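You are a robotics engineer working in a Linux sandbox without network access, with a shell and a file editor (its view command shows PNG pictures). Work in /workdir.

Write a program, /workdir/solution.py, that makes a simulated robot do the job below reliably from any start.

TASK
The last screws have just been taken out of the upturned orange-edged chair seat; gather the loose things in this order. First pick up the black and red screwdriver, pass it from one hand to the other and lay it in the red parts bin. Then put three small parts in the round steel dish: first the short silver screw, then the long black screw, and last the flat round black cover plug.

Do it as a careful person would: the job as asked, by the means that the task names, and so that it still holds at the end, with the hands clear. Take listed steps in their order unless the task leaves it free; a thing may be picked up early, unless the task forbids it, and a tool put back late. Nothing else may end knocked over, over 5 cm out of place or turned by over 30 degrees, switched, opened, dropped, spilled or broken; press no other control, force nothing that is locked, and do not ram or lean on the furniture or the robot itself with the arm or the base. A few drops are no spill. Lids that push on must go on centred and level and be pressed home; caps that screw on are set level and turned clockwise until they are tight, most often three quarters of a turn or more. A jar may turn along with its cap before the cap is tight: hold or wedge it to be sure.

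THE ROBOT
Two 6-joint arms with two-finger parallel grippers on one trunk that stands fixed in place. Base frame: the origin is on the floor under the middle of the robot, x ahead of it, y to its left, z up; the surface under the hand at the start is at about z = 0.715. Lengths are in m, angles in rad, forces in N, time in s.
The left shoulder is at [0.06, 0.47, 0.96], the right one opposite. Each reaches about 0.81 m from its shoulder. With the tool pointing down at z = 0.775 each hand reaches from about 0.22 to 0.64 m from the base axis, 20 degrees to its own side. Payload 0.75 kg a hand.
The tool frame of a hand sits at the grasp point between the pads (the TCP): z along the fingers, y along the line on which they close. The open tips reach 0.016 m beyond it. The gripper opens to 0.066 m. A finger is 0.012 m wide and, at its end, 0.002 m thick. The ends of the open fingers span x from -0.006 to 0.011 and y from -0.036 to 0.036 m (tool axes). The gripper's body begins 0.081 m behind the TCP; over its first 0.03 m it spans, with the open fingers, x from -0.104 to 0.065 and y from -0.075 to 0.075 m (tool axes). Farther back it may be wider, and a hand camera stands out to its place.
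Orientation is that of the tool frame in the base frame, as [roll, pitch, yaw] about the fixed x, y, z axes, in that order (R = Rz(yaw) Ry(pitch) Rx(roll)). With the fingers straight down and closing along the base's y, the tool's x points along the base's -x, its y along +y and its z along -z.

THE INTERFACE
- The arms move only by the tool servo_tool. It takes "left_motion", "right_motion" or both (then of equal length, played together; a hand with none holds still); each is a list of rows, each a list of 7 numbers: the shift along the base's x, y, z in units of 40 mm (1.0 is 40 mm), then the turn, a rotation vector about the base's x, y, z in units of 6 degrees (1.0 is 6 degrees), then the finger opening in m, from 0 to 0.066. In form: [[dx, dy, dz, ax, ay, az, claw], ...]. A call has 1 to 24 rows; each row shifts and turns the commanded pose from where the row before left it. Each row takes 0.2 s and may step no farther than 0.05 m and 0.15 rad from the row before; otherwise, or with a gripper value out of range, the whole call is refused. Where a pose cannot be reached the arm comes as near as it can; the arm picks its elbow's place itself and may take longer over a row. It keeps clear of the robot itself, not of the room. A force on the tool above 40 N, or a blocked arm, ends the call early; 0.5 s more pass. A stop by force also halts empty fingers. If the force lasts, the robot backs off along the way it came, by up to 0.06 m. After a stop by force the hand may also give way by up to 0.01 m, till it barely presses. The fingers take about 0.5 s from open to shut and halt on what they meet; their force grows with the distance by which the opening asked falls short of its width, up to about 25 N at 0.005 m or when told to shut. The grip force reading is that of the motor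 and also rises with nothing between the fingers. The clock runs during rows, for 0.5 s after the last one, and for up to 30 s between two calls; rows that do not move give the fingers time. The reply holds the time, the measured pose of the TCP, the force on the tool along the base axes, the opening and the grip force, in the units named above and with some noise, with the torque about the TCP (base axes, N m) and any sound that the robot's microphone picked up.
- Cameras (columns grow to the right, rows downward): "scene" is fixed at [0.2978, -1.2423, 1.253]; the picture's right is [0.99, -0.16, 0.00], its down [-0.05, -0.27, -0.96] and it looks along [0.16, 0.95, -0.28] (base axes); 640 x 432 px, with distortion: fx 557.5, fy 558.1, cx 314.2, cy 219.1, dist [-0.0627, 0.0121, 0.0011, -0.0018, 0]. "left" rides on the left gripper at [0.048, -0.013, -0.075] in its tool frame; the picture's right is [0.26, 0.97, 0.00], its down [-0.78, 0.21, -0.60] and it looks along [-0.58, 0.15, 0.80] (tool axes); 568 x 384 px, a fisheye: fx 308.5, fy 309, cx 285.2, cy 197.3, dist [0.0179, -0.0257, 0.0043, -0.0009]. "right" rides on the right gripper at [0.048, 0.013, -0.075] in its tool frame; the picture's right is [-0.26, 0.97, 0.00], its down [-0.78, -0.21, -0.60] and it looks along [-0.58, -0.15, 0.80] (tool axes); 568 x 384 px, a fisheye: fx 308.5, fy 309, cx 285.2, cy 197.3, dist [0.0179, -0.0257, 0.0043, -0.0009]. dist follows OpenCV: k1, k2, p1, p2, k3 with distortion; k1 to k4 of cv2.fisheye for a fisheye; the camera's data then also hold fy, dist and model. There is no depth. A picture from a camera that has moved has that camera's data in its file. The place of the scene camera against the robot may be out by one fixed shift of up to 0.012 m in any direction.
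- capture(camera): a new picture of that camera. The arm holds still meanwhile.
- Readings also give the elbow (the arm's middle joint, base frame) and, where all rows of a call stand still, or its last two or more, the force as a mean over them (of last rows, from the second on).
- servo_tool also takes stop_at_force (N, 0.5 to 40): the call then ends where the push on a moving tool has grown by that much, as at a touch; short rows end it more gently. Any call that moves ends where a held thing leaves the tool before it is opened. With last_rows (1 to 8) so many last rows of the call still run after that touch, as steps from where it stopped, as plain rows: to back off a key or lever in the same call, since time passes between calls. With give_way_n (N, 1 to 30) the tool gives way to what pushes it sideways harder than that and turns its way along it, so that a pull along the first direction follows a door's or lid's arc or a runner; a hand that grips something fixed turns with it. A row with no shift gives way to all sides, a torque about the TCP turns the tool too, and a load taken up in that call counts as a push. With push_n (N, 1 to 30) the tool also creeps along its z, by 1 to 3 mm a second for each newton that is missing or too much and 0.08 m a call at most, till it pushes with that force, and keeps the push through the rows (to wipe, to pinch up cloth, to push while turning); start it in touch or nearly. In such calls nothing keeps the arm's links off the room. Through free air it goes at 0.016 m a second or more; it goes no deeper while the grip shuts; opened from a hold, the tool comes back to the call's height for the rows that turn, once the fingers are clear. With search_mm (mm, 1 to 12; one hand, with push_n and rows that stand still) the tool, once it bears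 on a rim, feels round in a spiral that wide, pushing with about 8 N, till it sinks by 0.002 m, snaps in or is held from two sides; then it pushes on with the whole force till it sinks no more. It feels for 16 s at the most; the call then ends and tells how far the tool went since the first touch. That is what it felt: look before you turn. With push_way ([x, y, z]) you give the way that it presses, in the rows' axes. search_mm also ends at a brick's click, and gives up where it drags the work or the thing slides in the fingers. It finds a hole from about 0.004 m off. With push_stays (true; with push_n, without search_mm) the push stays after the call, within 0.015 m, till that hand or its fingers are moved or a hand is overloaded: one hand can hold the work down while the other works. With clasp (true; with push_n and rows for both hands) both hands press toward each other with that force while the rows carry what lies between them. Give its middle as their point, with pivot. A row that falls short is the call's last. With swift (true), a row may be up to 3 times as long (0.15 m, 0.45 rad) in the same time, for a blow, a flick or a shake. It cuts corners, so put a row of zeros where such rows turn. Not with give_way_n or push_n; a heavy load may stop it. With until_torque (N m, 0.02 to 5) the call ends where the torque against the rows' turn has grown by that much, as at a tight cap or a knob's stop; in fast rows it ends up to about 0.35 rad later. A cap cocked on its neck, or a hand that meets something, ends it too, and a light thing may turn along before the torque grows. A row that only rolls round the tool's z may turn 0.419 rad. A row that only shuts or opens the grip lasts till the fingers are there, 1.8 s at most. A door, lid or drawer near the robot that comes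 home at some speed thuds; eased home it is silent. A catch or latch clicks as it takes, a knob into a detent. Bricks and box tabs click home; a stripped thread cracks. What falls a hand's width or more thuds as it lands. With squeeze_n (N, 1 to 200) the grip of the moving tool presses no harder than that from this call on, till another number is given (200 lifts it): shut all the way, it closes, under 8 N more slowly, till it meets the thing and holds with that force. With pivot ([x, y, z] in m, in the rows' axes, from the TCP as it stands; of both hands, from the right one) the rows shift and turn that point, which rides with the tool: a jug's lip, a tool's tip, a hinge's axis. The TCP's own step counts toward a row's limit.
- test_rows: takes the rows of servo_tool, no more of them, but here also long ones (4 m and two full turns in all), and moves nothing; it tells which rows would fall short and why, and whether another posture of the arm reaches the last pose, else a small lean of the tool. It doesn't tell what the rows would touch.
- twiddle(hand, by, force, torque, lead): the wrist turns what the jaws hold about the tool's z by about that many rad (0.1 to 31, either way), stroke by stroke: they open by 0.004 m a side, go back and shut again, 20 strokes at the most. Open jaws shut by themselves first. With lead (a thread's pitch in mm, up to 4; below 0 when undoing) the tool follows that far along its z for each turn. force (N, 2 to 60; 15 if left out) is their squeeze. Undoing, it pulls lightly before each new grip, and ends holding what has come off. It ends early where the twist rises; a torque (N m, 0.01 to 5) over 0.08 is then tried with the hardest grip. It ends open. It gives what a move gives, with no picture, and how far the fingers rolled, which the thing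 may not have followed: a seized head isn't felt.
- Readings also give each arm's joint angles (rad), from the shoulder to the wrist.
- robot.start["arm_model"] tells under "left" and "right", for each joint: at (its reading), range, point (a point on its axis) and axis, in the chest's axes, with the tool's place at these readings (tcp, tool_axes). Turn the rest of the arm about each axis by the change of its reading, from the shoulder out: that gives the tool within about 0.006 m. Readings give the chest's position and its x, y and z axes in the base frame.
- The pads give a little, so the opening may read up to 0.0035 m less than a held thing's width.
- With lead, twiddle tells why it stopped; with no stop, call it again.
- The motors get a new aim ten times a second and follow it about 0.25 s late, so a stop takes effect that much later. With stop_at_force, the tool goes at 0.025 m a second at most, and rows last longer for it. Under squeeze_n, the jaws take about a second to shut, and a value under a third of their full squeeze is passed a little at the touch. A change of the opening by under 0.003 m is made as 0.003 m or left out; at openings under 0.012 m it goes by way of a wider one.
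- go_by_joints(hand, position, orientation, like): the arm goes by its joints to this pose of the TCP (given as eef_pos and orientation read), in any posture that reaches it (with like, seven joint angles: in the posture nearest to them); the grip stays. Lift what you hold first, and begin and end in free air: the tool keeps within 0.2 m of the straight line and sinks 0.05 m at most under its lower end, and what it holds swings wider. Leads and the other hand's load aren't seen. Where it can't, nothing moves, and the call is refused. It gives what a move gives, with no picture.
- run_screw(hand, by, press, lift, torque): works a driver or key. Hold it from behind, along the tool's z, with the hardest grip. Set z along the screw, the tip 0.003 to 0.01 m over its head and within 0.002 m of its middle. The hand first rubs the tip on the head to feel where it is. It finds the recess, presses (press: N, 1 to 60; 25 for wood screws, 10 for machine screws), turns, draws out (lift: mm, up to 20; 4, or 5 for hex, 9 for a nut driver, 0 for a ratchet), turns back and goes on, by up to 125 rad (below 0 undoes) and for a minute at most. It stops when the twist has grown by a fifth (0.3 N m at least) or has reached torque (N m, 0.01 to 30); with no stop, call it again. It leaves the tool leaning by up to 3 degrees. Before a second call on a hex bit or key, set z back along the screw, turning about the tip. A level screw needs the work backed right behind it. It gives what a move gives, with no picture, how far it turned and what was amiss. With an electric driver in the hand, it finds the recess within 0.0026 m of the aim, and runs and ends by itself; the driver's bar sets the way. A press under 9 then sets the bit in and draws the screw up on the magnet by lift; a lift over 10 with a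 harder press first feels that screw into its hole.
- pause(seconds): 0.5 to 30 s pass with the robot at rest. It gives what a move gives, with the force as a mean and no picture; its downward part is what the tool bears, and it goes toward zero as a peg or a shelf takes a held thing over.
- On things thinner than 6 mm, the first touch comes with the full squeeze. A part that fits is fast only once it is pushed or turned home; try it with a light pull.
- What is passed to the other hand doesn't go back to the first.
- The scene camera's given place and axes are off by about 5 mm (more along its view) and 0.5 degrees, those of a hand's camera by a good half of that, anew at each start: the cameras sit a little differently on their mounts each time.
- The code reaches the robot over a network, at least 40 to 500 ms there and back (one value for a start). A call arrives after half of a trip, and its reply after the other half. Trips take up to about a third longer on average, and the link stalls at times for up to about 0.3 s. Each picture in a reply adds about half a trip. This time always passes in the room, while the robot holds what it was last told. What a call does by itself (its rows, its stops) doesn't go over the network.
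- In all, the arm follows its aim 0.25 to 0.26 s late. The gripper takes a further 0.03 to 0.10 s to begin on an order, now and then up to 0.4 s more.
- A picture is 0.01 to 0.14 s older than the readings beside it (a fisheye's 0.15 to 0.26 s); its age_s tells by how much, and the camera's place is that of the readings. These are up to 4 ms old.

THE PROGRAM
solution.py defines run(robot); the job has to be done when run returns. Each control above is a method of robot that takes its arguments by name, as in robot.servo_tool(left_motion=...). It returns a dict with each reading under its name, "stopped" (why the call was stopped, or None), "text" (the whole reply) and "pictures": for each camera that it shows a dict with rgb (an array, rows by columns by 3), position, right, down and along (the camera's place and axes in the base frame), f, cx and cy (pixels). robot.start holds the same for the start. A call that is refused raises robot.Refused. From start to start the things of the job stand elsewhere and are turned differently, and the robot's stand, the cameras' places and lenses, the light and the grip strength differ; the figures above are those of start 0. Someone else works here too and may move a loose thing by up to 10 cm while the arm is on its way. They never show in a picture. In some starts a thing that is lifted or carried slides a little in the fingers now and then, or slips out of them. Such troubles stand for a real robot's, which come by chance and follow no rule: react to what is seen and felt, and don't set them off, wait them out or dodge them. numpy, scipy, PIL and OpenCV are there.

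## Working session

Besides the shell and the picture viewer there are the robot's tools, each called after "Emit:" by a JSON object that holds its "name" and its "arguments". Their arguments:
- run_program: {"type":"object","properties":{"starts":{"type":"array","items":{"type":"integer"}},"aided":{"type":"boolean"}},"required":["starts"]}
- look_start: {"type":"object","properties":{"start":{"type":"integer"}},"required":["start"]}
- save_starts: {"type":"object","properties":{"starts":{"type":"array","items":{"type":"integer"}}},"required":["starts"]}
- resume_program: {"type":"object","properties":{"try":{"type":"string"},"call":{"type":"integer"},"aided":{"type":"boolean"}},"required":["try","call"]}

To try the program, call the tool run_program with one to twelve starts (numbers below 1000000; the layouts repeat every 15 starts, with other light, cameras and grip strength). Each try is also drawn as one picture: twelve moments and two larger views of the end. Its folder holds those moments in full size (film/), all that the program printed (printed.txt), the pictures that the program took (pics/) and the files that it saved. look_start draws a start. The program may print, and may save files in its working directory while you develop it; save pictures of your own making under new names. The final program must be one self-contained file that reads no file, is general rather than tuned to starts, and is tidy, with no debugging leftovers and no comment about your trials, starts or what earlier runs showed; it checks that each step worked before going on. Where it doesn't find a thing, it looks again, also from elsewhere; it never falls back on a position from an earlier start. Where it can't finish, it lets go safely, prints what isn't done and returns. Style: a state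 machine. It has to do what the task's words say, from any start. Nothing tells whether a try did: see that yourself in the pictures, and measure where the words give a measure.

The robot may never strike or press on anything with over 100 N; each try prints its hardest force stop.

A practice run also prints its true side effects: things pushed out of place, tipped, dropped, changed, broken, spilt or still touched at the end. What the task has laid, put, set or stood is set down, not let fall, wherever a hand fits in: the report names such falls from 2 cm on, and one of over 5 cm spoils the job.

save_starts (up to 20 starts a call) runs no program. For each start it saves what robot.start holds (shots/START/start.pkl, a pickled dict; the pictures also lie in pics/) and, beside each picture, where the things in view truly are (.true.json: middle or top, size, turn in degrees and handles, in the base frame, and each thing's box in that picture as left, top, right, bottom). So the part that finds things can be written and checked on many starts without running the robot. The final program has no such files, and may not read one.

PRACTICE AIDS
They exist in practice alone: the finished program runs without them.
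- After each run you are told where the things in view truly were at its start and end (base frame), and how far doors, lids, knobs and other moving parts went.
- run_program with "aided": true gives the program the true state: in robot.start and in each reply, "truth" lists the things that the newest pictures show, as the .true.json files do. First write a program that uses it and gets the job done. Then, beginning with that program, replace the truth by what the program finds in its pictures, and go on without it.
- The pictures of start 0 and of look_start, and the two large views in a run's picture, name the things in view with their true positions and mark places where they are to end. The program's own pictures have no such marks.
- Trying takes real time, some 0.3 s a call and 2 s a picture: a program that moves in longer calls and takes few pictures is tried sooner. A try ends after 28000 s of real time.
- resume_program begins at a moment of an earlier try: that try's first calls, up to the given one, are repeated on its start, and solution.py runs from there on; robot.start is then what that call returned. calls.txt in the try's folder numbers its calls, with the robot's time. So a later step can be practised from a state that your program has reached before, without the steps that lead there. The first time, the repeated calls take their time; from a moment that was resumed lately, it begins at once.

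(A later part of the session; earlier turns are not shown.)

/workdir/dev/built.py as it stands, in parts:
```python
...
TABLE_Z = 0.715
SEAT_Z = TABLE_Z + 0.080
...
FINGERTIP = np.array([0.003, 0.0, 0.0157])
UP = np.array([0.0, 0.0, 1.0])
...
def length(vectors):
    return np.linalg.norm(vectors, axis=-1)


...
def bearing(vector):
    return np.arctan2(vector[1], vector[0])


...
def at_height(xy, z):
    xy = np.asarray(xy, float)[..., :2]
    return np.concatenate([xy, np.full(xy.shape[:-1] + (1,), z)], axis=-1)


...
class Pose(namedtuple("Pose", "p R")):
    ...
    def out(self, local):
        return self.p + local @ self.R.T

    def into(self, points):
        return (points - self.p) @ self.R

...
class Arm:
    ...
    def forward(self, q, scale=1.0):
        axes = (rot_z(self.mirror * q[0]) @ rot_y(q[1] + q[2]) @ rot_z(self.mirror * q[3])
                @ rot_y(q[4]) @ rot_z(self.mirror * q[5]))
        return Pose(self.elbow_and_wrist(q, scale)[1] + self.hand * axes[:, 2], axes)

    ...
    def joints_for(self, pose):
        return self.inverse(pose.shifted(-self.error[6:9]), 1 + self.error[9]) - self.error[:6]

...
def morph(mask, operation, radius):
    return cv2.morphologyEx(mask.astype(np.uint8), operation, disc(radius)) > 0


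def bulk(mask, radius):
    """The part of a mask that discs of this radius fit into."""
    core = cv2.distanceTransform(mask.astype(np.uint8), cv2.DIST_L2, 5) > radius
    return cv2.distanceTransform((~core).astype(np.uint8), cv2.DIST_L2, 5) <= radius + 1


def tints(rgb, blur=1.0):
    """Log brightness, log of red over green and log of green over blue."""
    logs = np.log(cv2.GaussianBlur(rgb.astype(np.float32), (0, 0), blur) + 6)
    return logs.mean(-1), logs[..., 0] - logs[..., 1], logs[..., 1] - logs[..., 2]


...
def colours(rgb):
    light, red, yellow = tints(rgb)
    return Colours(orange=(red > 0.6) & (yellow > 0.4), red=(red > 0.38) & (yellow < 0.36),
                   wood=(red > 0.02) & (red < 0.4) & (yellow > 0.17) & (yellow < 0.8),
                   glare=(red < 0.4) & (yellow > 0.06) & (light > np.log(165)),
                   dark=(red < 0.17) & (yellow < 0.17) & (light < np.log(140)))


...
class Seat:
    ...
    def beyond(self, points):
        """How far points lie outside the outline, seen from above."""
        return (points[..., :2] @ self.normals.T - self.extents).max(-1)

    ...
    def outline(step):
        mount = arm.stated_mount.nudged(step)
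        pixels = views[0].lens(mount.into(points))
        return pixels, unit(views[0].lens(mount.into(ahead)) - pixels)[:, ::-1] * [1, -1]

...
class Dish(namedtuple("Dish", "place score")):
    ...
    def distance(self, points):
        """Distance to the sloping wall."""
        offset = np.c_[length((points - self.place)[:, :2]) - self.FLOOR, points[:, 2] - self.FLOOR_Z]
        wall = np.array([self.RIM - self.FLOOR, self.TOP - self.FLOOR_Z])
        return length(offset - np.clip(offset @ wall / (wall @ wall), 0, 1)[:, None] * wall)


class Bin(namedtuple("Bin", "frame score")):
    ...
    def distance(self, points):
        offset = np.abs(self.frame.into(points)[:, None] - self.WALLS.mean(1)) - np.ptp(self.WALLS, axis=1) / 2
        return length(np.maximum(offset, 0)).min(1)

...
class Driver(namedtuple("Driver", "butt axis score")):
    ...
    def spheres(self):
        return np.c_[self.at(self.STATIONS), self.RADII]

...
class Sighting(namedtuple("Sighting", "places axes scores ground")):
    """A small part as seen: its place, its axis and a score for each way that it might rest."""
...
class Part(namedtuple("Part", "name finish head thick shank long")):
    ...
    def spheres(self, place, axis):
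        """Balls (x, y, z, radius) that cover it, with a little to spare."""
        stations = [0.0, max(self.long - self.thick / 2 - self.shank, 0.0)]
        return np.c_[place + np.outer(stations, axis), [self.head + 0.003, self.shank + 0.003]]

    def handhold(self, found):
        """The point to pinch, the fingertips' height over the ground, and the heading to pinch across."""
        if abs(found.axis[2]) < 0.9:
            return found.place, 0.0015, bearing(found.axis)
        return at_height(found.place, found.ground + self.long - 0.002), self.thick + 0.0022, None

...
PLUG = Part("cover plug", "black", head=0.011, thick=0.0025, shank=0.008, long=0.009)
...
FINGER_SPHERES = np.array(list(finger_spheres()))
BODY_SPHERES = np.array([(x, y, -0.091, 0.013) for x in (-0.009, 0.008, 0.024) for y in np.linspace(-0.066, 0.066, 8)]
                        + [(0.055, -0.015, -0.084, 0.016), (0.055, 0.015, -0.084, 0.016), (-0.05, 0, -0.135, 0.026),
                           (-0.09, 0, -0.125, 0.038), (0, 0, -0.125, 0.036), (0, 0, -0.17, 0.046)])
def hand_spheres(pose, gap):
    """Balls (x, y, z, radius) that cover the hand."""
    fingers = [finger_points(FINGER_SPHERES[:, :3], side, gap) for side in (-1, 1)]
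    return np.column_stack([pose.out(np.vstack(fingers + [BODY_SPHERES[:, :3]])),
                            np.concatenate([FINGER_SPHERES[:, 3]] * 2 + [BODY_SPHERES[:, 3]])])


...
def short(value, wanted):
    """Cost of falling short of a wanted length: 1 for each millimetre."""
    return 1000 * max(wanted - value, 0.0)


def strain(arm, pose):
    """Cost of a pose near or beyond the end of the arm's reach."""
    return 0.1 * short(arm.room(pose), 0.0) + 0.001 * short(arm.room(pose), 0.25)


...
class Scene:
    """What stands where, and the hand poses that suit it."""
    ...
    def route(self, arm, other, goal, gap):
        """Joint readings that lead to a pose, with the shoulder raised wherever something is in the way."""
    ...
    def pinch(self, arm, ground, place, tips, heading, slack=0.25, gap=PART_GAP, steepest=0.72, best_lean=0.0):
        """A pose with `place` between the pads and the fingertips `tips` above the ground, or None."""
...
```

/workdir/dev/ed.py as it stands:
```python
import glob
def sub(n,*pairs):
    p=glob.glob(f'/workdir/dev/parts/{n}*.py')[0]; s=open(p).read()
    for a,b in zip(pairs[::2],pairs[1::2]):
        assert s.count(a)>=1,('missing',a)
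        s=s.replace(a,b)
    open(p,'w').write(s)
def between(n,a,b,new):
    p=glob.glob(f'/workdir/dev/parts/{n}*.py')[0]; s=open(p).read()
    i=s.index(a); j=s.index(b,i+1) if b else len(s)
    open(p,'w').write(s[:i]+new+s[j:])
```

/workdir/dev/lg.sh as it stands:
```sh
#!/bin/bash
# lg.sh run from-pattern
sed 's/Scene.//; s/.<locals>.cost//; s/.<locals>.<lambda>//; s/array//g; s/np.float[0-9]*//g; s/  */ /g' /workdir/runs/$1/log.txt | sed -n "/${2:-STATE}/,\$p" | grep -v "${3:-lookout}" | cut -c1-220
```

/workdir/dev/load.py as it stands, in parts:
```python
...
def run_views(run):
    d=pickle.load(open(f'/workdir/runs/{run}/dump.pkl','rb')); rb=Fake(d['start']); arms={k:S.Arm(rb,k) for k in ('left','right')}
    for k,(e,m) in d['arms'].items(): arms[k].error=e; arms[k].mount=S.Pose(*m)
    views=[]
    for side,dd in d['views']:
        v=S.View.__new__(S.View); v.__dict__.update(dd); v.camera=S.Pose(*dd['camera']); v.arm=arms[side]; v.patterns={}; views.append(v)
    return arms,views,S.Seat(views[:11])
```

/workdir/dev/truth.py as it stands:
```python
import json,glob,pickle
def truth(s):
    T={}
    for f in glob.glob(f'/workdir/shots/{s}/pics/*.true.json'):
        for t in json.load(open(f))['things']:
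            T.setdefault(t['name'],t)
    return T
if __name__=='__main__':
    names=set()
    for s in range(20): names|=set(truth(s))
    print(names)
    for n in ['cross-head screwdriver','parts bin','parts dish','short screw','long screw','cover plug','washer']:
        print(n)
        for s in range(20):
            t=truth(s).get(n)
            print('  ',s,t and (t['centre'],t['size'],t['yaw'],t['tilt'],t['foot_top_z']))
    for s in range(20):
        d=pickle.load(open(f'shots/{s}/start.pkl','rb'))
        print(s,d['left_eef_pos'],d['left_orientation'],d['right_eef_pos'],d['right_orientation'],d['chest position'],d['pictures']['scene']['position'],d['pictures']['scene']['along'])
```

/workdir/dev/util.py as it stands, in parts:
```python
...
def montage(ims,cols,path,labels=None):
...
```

View /workdir/runs/019_start10/film.png

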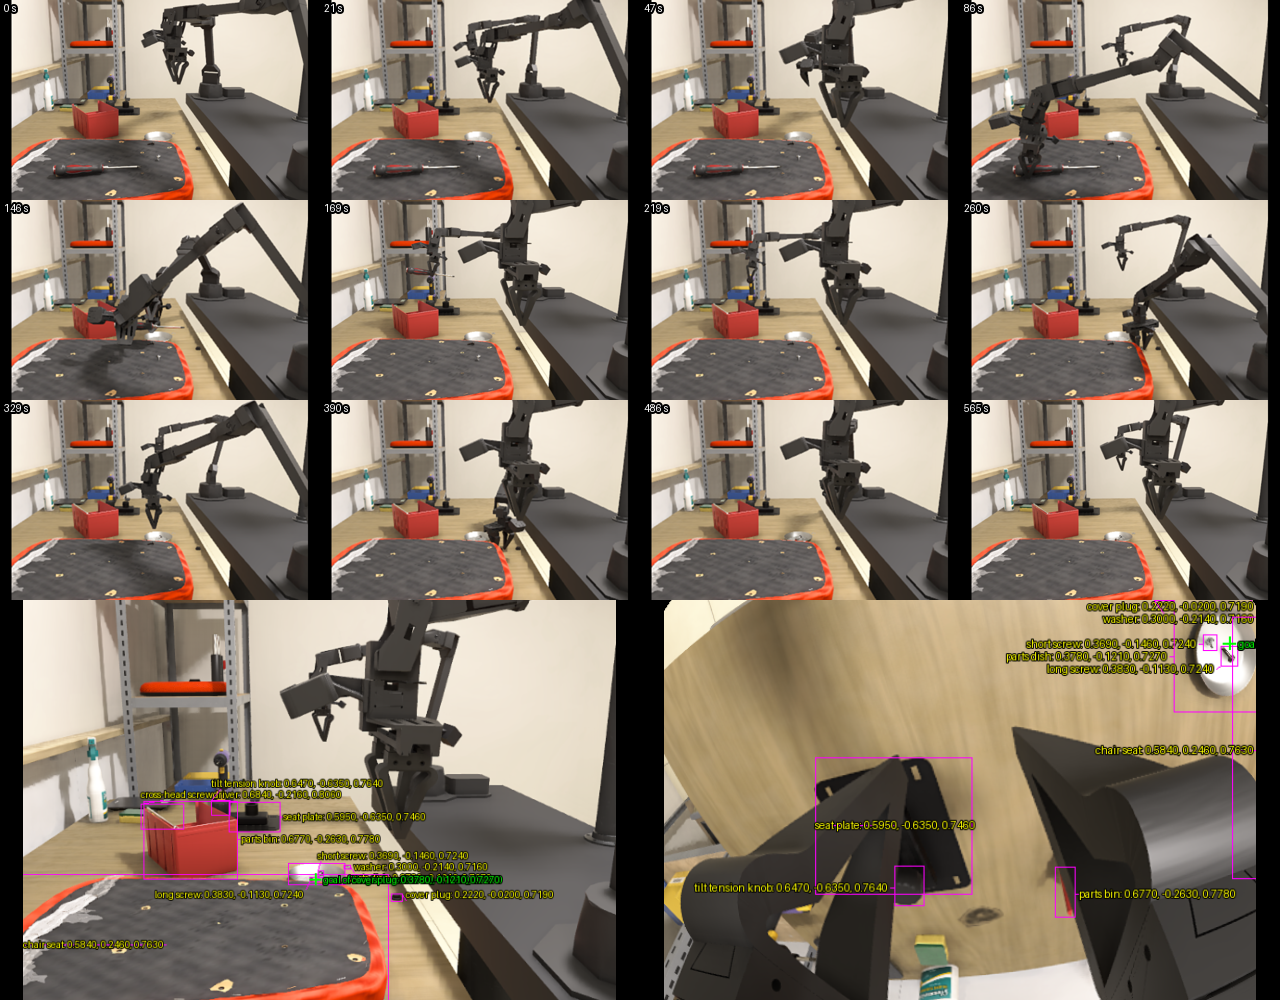

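```bash
cd /workdir/dev; export OMP_NUM_THREADS=1; cat > t26.py <<'E'
from t25 import *
from scipy.optimize import least_squares
H=[e for e in E if not e[5]]
Sp=[hand_spheres(e[1],e[2]) for e in H]
n=len(FINGER_SPHERES)*2
tip=np.array([e[1].out(FINGERTIP) for e in H]); hd=np.array([np.degrees(bearing(np.cross(e[1].R[:,1],UP))) for e in H])
rows=[]
for e,s,t,h in zip(H,Sp,tip,hd):
    d=length(np.maximum(s[:,:3:2]-Scene.STAND,0))-s[:,3]; k=d.argmin()
    loc=e[1].into(np.array([0.175,s[k,1],min(s[k,2],0.84)]))
    rows.append((d.min()*1000,k-n,t[2],h,e[4],e[2],*(loc*1000),s[k,2]))
rows.sort(reverse=True)
for r in rows[:40]: print(' '.join(f'{x:8.3f}' for x in r))
print(BODY_SPHERES[22:])
E
python t26.py
```

```text
  13.693  -22.000    0.830   90.752    0.375    0.000   11.975   24.180    1.422    0.852
  12.755  -62.000    0.830  -58.166   -0.469    0.000   12.291  -19.045    9.200    0.846
  12.084  -26.000    0.830   68.418   -0.318    0.000   10.770   19.573    7.728    0.846
  12.002  -15.000    0.790  129.553    0.446    0.000  -24.095   35.164  -26.763    0.843
  11.776  -51.000    0.790  -99.696    0.501    0.000  -14.656  -39.792  -31.640    0.843
  10.116   -9.000    0.790   85.220    0.442    0.000   24.134   44.231  -49.642    0.841
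   9.463  -11.000    0.790  108.169   -0.048    0.000  -23.253   36.901  -35.608    0.855
   9.128  -15.000    0.790  148.050    0.424    0.000  -26.247   28.222  -25.953    0.844
   8.699  -11.000    0.750  155.015    0.256    0.000  -35.473   31.415  -45.435    0.819
   8.552  -51.000    0.790 -145.234    0.294    0.000  -26.275  -28.629  -27.671    0.844
   7.526  -11.000    0.790  107.229   -0.209    0.000  -24.667   38.198  -41.274    0.850
   5.449  -11.000    0.720  164.704    0.351    0.000  -33.105   27.399  -44.476    0.789
   5.246   24.000    0.750  -33.095   -0.290    0.000   53.930  -18.237  -63.030    0.860
   5.145    7.000    0.720  123.272    0.519    0.038  -17.643   81.171  -86.061    0.819
   5.112    0.000    0.720 -131.642    0.344    0.038  -20.328  -79.535  -86.936    0.824
   5.045    7.000    0.720  135.000    0.430    0.038  -20.600   78.760  -85.685    0.822
   4.950    7.000    0.750  149.375   -0.004    0.000  -14.829   69.413  -74.369    0.857
   4.873   16.000    0.750  -42.512   -0.362    0.000   21.196  -69.230  -73.647    0.857
   4.651  -24.000    0.830  122.143   -0.497    0.000  -13.479   14.340   -4.610    0.848
   4.583    7.000    0.720  144.340    0.356    0.000  -22.391   76.251  -86.023    0.824
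   3.978   25.000    0.790   75.674    0.554    0.000   62.811   32.969  -80.097    0.847
   3.952    7.000    0.750  129.954    0.023    0.000   -6.876   63.940  -74.093    0.857
   3.920  -51.000    0.790 -160.887    0.234    0.000  -24.656  -22.549  -29.114    0.844
   3.740  -47.000    0.720 -137.866    0.449    0.038  -27.995  -52.039  -45.179    0.788
   3.567    0.000    0.720 -116.814    0.594    0.038  -15.192  -80.786  -86.815    0.815
   3.317    0.000    0.720 -124.461    0.273    0.038  -17.891  -79.453  -88.511    0.826
   3.136    7.000    0.720  113.005    0.277    0.038  -15.066   80.852  -89.276    0.826
   2.736  -11.000    0.790  147.110   -0.135    0.000  -25.167   26.600  -38.572    0.852
   2.564    7.000    0.720  119.867    0.239    0.066  -16.529   79.497  -89.162    0.827
   2.189    7.000    0.720  107.283    0.505    0.038  -12.950   80.503  -88.818    0.819
   1.701  -45.000    0.790  -27.600    0.128    0.000   25.568  -24.023  -37.618    0.853
   1.698    7.000    0.720   99.910    0.543    0.066  -11.166   80.479  -89.694    0.818
   1.550    7.000    0.720  114.095    0.085    0.038  -14.919   79.283  -90.498    0.827
   1.266    7.000    0.720   99.873   -0.203    0.038  -11.396   80.055  -91.494    0.822
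   0.964   27.000    0.720  149.344    0.243    0.000  -72.696   -4.834  -89.149    0.879
   0.938    7.000    0.720  110.013   -0.193    0.066  -13.681   79.096  -91.917    0.822
   0.812    7.000    0.720  109.679   -0.198    0.066  -13.560   79.005  -91.917    0.822
   0.756  -11.000    0.720  142.356    0.562    0.038  -26.029   49.317  -44.948    0.787
   0.715    7.000    0.720  107.677    0.223    0.038  -13.062   79.067  -90.081    0.827
   0.680    7.000    0.720   98.619   -0.143    0.066  -11.029   79.525  -91.293    0.824
[[ 0.024   0.0471 -0.091   0.013 ]
 [ 0.024   0.066  -0.091   0.013 ]
 [ 0.055  -0.015  -0.084   0.016 ]
 [ 0.055   0.015  -0.084   0.016 ]
 [-0.05    0.     -0.135   0.026 ]
 [-0.09    0.     -0.125   0.038 ]
 [ 0.      0.     -0.125   0.036 ]
 [ 0.      0.     -0.17    0.046 ]]
```

```bash
cd /workdir/dev; export OMP_NUM_THREADS=1; cp -r parts parts_bak20; python - <<'E'
from ed import *
between('50','    def clearance(self','    def route(self','''    @classmethod
    def off_stand(cls, spheres):
        return (length(np.maximum(spheres[:, :3:2] - cls.STAND, 0)) - spheres[:, 3]).min()

    def clearance(self, spheres):
        points = spheres[:, :3]
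        distances = [points[:, 2] - TABLE_Z]
        if self.seat:
            distances.append(np.maximum(self.seat.beyond(points) - 0.008, points[:, 2] - SEAT_Z))
        distances += [thing.distance(points) - 0.004 for thing in (self.bin, self.dish, self.laid) if thing]
        return min((np.min(distances, axis=0) - spheres[:, 3]).min(), self.off_stand(spheres))

    def unfit(self, arm, pose, gap, margin=0.0):
        """Cost of a pose that is out of reach, touches something, or reads so near the stand that the robot shuns it."""
        as_read = hand_spheres(arm.forward(arm.joints_for(pose)), gap)
        return (strain(arm, pose) + short(self.clearance(hand_spheres(pose, gap)), margin)
                + short(self.off_stand(as_read), 0.009))

''')
E
cat > t27.py <<'E'
from load import *
from built import *
from truth import truth
import built
last={}
built.LOG=lambda *a: last.update(v=a)
for run,s in (('019_start10',10),('019_start12',12)):
    arms,views,seat=run_views(run); R=arms['right']; T=truth(s)
    sc=Scene(); sc.seat=seat; sc.dish=Dish(at_height(T['parts dish']['centre'],Dish.FLOOR_Z),1)
    print(run,seat.outline.min(0),R.error[:6], R.highest,R.lowest)
    c=np.array(T['cover plug']['centre'])
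    for dx,dy in [(0,0),(-0.01,0),(0.02,0),(0,0.05),(0.02,0.05),(0,0.1),(0.02,0.1),(0,-0.1),(0,-0.2)]:
        p=np.array([c[0]+dx,c[1]+dy,TABLE_Z+0.00125]); f=Sighting(np.array([p]),np.array([UP]),np.array([1.]),TABLE_Z); t=time.time()
        out=[]
        for a in (R,arms['left']):
            pose=sc.pinch(a,TABLE_Z,*PLUG.handhold(f)); out.append((last['v'][2],last['v'][3], pose and round(sc.clearance(hand_spheres(pose,0.038)[72:])*1000)))
        print(p[:2],'seat %.3f'%seat.beyond(p),out,round(time.time()-t,1))
E
python t27.py
```

```text
019_start10 [0.318 0.032] [-0.0003  0.0011  0.003   0.0068 -0.0118 -0.0297] [3.0343 1.2017 3.0867 3.0343 2.1791 3.0343] [-3.0343 -1.7951  0.45   -3.0343  0.05   -3.0343]
[ 0.222 -0.02 ] seat 0.164 [(np.float64(0.16), array([-0.936, -0.339]), 10), (np.float64(0.17), array([ 1.305, -0.262]), 5)] 0.8
[ 0.212 -0.02 ] seat 0.171 [(np.float64(0.23), array([-1.117, -0.413]), 10), (np.float64(0.18), array([-1.399,  0.294]), 5)] 0.7
[ 0.242 -0.02 ] seat 0.150 [(np.float64(0.03), array([-0.557, -0.133]), 9), (np.float64(0.04), array([ 0.668, -0.074]), 5)] 0.7
[0.222 0.03 ] seat 0.130 [(np.float64(0.26), array([-1.616, -0.345]), 10), (np.float64(0.16), array([-1.203,  0.285]), 3)] 0.6
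[0.242 0.03 ] seat 0.115 [(np.float64(0.12), array([-1.198, -0.115]), 10), (np.float64(0.03), array([ 0.622, -0.078]), 5)] 0.9
[0.222 0.08 ] seat 0.107 [(np.float64(0.28), array([1.212, 0.336]), 7), (np.float64(0.11), array([ 0.627, -0.304]), 5)] 0.8
[0.242 0.08 ] seat 0.088 [(np.float64(0.2), array([0.949, 0.294]), 9), (np.float64(0.02), array([ 0.578, -0.08 ]), 5)] 0.7
[ 0.222 -0.12 ] seat 0.242 [(np.float64(0.15), array([-0.512, -0.366]), 9), (np.float64(0.38), array([-0.97 ,  0.404]), 3)] 0.7
[ 0.222 -0.22 ] seat 0.331 [(np.float64(0.14), array([-0.61 , -0.348]), 10), (np.float64(43.7), array([-0.499,  0.72 ]), None)] 0.9
019_start12 [ 0.286 -0.   ] [-0.0312 -0.0109  0.0092  0.1001  0.0024 -0.0499] [3.0343 1.2017 3.0867 3.0343 2.1791 3.0343] [-3.0343 -1.7951  0.45   -3.0343  0.05   -3.0343]
[0.229 0.05 ] seat 0.070 [(np.float64(0.72), array([-2.031, -0.537]), 0), (np.float64(0.1), array([ 1.129, -0.2  ]), 5)] 0.8
[0.219 0.05 ] seat 0.079 [(np.float64(1.8), array([-1.935, -0.554]), -1), (np.float64(0.15), array([ 0.575, -0.349]), 4)] 0.9
[0.249 0.05 ] seat 0.052 [(np.float64(0.8), array([-0.88, -0.14]), 14), (np.float64(0.08), array([ 1.229, -0.005]), 5)] 0.8
[0.229 0.1  ] seat 0.058 [(np.float64(28.03), array([1.023, 0.432]), None), (np.float64(10.69), array([-1.646,  0.307]), None)] 0.9
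[0.249 0.1  ] seat 0.039 [(np.float64(32.67), array([0.681, 0.72 ]), None), (np.float64(2.73), array([ 1.233, -0.013]), 6)] 1.0
[0.229 0.15 ] seat 0.057 [(np.float64(43.74), array([0.458, 0.356]), None), (np.float64(11.27), array([-2.17 ,  0.313]), None)] 1.0
[0.249 0.15 ] seat 0.037 [(np.float64(44.66), array([0.175, 0.348]), None), (np.float64(6.54), array([ 1.037, -0.002]), None)] 0.9
[ 0.229 -0.05 ] seat 0.134 [(np.float64(0.15), array([-0.916, -0.328]), 0), (np.float64(0.13), array([-1.1  ,  0.266]), 5)] 0.8
[ 0.229 -0.15 ] seat 0.220 [(np.float64(0.11), array([-0.536, -0.311]), 13), (np.float64(0.55), array([-0.771,  0.548]), 4)] 0.8
```

```bash
cd /workdir/runs; grep -h -o "row [0-9]*: [a-z][^;]*;" 01[5-9]*/log.txt | sed 's/row [0-9]*: //' | sort | uniq -c; grep -c "would meet" 01[5-9]*/log.txt | grep -v ":0"; grep -B3 -A3 "would meet" 019_start11/log.txt | cut -c1-260 | head -40; grep -h "out of reach" 01[7-9]*/log.txt | grep -v "would meet" | cut -c1-250 | head
```

```text
     36 the arm would meet the robot's body;
019_start10/log.txt:15
019_start11/log.txt:6
019_start12/log.txt:15
[71 237] approach 0.0 [-0.6  0.1  0.5]
[72 240] gap left 0.0123
[73 242] STATE bring_nearer
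[75 248] !! None ["left hand out of reach, approached as far as the arm can: row 1 (row 1: the arm would meet the robot's body; short by 0.007 m and 0.0 rad)", "left joints allow a turn about the tool's z of: [1.92, -4.014]"] [2.3, -5.6, 5.5]
[76 249] !! None ["left hand out of reach, approached as far as the arm can: row 2 (row 2: the arm would meet the robot's body; short by 0.003 m and 0.0 rad)", "left joints allow a turn about the tool's z of: [0.0, -3.316]"] [2.0, -4.7, 6.5]
[77 250] !! None ["left hand out of reach, approached as far as the arm can: row 1 (row 1: the arm would meet the robot's body; short by 0.004 m and 0.0 rad)", "left joints allow a turn about the tool's z of: [0.0, -3.316]"] [2.1, -2.4, 4.6]
[77 250] TROUBLE the left arm stopped short (None)
[77 250] STATE recover
[79 256] STATE bring_nearer
[81 259] !! None ["left hand out of reach, approached as far as the arm can: row 1 (row 1: the arm would meet the robot's body; short by 0.006 m and 0.0 rad)", "left joints allow a turn about the tool's z of: [0.0, -4.014]"] [-6.4, 16.3, 4.8]
[82 260] !! None ["left hand out of reach, approached as far as the arm can: row 1 (row 1: the arm would meet the robot's body; short by 0.004 m and 0.0 rad)", "left joints allow a turn about the tool's z of: [0.0, -4.014]"] [-7.5, 16.4, 5.2]
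[83 261] !! None ["left hand out of reach, approached as far as the arm can: row 1 (row 1: the arm would meet the robot's body; short by 0.004 m and 0.0 rad)", "left joints allow a turn about the tool's z of: [0.0, -4.014]"] [-6.0, 14.6, 5.3]
[83 261] release err [-2.4926  3.4634 23.0143]
[84 263] !! None ["left joints allow a turn about the tool's z of: [0.0, -4.014]", 'heard: thud'] [-4.0, 10.9, 5.5]
[85 266] STATE find_part
```

```bash
cd /workdir/runs; grep -h "release err" 01[7-9]*/log.txt | sed 's/  */ /g' | awk '{$1="";$2="";$3="";$4="";print}' | tr '\n' ' '; echo; cd ../dev; ./lg.sh 019_start21 "STATE hand_over" lookout | head -70
```

```text
    [ 1.5683 -0.8044 6.5537]     [ 0.7796 -0.6529 2.599 ]     [ 0.289 -2.7067 2.242 ]     [-0.144 0.3394 1.3741]     [ 1.0535 1.5194 -0.234 ]     [0.9763 0.6144 0.0332]     [-0.4742 1.4528 -0.7659]     [0.5537 0.6126 1.7369]     [ 0.2913 -0.0324 -0.2539]     [-0.3748 -0.1262 0.8081]     [-0.2818 -0.1006 0.6669]     [ 1.7345 -0.195 0.3154]     [ 1.5925 -0.7016 5.8693]     [-0.4721 -1.5716 -0.1094]     [-0.9464 0.0346 0.1753]     [ 3.0484 -0.0897 2.1151]     [-0.8992 -0.2461 -0.568 ]     [-0.967 -0.9786 4.5044]     [ 0.0077 -1.0033 1.0047]     [1.6785 0.7684 0.2773]     [0.578 1.8632 0.6136]     [-1.7889 -1.0524 -0.257 ]     [ 0.9581 -0.277 7.5141]     [0.8497 0.4857 0.6443]     [-1.2208 0.8836 1.213 ]     [ 1.534 -0.0472 1.8389]     [-0.3009 -1.2398 -1.2147]     [3.4012 0.3506 5.5351]     [-0.2672 -2.1176 0.8292]     [-0.2865 -0.5422 1.8583]     [ 0.4797 -0.2448 2.2615]     [-0.0034 0.0393 0.124 ]     [0.8606 0.7427 0.0871]     [ 0.1665 0.2275 -0.2552]     [ 0.2103 -0.4693 -0.9538]     [ 0.422 -0.9131 3.8724]     [-0.5698 0.8123 1.3369]     [0.4684 0.925 0.5916]     [0.4999 1.0165 0.3042]     [-0.4123 -0.5417 0.4751]     [-1.0385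 -0.182 0.2966]     [-0.32 -0.3455 1.4254]     [ 0.4718 0.1972 -0.4493]     [ 0.6284 -1.6992 1.5676]     [-0.7447 -0.5667 -0.3668]     [-0.1187 -1.7178 0.9493]     [-2.4926 3.4634 23.0143]     [-0.9309 4.4617 3.1566]     [-1.1774 -1.6653 2.2625]     [-0.3764 0.912 0.4406]     [-0.1023 -0.0928 0.2126]     [ 3.0478 -2.8521 2.6455]     [-0.4459 1.0808 0.8227]     [-1.3737 0.066 0.6651]     [ 0.3832 0.442 -0.3818]     [1.6812 0.0917 0.8494]     [ 0.4583 -0.2581 0.5567]     [-2.1851 -2.3445 -1.0438]     [-0.008 0.8394 0.731 ]     [1.3733 0.5566 1.2751]     [ 0.5264 -0.492 0.8534]     [ 1.4859 -0.9138 0.9998]     [-0.2952 -0.3709 1.4899]     [-2.2014 -1.221 -0.3689]     [ 1.0143 -0.4572 0.1196]     [1.9382 1.876 0.598 ]     [-0.1328 1.2024 1.3566]     [-0.3779 0.4551 2.4633]     [ 2.0843 -0.6684 2.5485]     [ 0.7523 -0.0077 0.7738]     [-0.2938 -1.4426 1.0212] 
[51 138] STATE hand_over
[51 138] cheapest neck_grip 0.12 [ 2.445 0.028 -0.024 0.18 -0.216 0.024 0.003 -0.093] 8176
[51 138] cheapest meeting 0.84 [ 0.521 0.061 0.873 2.914 -0.023 -0.044 -2.274] 3528
[51 138] meet a.joints [0.48 0.93 1.12 1.4 0.75 2.66] [ 0.94 0.9 1.27 -2.24 0.45 0.58]
[56 183] seen_again [ 3.6528 5.2756 -28.1865] [0.6945 0.6322]
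[57 187] approach 0.03 [ 1.1 0.4 -6.2]
[58 190] approach 0.01 [-0.1 0.8 0.8]
[59 192] approach 0.0 [ 1.2 -1. -2.1]
[60 193] approach + [-1.2 1. -0.4]
[61 197] gap right 0.0245
[63 202] STATE lay_driver
[68 219] bin (([ 0.7079, -0.3095, 0.715 ]), (-90.1257013433954), (0.9019672131147541))
[69 219] cheapest plan_laying -0.06 [ 0.063 -0.023 0.18 -0.208 0.042 0. -0.091] 7154
[73 251] bin change 566
[73 251] TROUBLE the bin is no longer where it was
[73 251] STATE recover
[74 253] STATE lay_driver
[77 261] bin (([ 0.7065, -0.3104, 0.715 ]), (-90.55284379857163), (0.931963624115864))
[78 261] cheapest plan_laying -0.07 [ 0.038 -0.023 0.181 -0.204 0.042 0. -0.091] 7154
[82 291] bin change 558
[82 291] TROUBLE the bin is no longer where it was
[82 291] STATE recover
[83 293] STATE lay_driver
[86 301] bin (([ 0.7068, -0.3102, 0.715 ]), (-90.21352157594309), (0.9633558341369335))
[87 301] cheapest plan_laying -0.07 [ 0.093 -0.023 0.18 -0.205 0.04 0.001 -0.09 ] 7154
[91 332] bin change 497
[91 332] TROUBLE the bin is no longer where it was
[91 332] STATE recover
[92 333] STATE lay_driver
[95 342] bin (([ 0.7061, -0.3103, 0.715 ]), (-89.68536842505989), (0.9615258138770142))
[96 342] cheapest plan_laying -0.06 [ 0.028 -0.017 0.18 -0.07 0.043 0.002 -0.062] 7154
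[100 373] bin change 452
[100 373] TROUBLE the bin is no longer where it was
[100 373] STATE give_up
[101 374] cheapest resting 9.29 [ 0.6 -0.016 2.822 -0.299] 2856
[101 374] TROUBLE there is no room to put the screwdriver down
[101 374] STATE finish
[103 384] END cpu 154 [([-4. , -0.6, -4.9, 34.3, 4.7, -0.2, 1.4, 0.1, -0.5, 0.5, 2.6, 0.4, -3.7]), ([ 8.5, 1.1, 5.7, -35.4, -14.7, 0.7, -1.4, -0.1, 1.2, -6.2, 1.6, 0.2, -1.8])]
```

```bash
cd /workdir/dev; export OMP_NUM_THREADS=1; cat > t28.py <<'E'
from load import *
from built import *
from PIL import Image
ims=[];lab=[]
for run in sys.argv[1:]:
    fs=[f for f in sorted(glob.glob(f'/workdir/runs/{run}/pics/*scene*.png'))]
    print([f.split('/')[-1] for f in fs])
    a,b=[np.array(Image.open(f).convert('RGB')) for f in fs[1:3]]
    A,B=colours(a),colours(b); m=morph(A.red&B.wood|A.wood&B.red,cv2.MORPH_OPEN,1); c=b.copy(); c[m]=(0,255,0)
    ims+=[a,b,c]; lab+=[run,'after',str(m.sum())]
montage(ims,3,'m.png',lab)
E
python t28.py 019_start21 019_start12
```

```text
['000_scene.png', '090_scene.png', '095_scene.png', '100_scene.png', '105_scene.png', '110_scene.png', '115_scene.png', '120_scene.png', '125_scene.png']
['000_scene.png', '064_scene.png', '068_scene.png', '072_scene.png', '076_scene.png']
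```

View /workdir/dev/m.png

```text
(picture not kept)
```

```bash
cd /workdir/dev; export OMP_NUM_THREADS=1; cat > t28.py <<'E'
from load import *
from built import *
from PIL import Image
def paint(rgb):
    return bulk(colours(rgb).red & (tints(rgb)[1] > 0.7), 5)
ims=[];lab=[]
for d in sorted(glob.glob('/workdir/runs/01[7-9]*')):
    fs=[f for f in sorted(glob.glob(f'{d}/pics/*scene*.png'))]
    I=[np.array(Image.open(f).convert('RGB')) for f in fs[1:]]; out=[]
    for a,b in zip(I[::2],I[1::2]):
        def ch(a,b): return int(morph(paint(a)&colours(b).wood|colours(a).wood&paint(b),cv2.MORPH_OPEN,1).sum())
        out.append((ch(a,b),ch(a,np.roll(b,6,1)),ch(a,np.roll(b,4,0)),int(paint(a).sum())))
    print(d.split('/')[-1],out)
    if I: c=I[1].copy(); c[paint(c)]=(0,255,0); ims.append(c[::2,::2]); lab.append(d[-10:])
montage(ims,5,'m.png',lab)
E
python t28.py
```

```text
017_start0 [(0, 701, 493, 9911)]
017_start1 [(0, 694, 254, 15788)]
017_start2 [(0, 831, 341, 23168)]
017_start3 [(0, 264, 348, 16165)]
018_start0 [(0, 711, 467, 9916)]
018_start4 [(0, 828, 525, 11378)]
018_start5 [(5, 428, 60, 4274)]
018_start6 [(5, 249, 225, 6432)]
018_start7 [(0, 569, 441, 10701)]
018_start8 [(0, 141, 213, 7381)]
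019_start10 [(0, 676, 289, 5853)]
019_start11 [(32, 761, 169, 6021)]
019_start12 [(96, 774, 292, 14025), (0, 666, 237, 14007)]
019_start13 [(0, 548, 72, 20190)]
019_start14 [(0, 396, 108, 6677)]
019_start20 [(101, 1007, 173, 7622)]
019_start21 [(0, 1067, 238, 22835), (0, 1048, 204, 22995), (0, 1073, 200, 22690), (0, 1075, 196, 23152)]
019_start9 [(0, 897, 199, 13531)]
```

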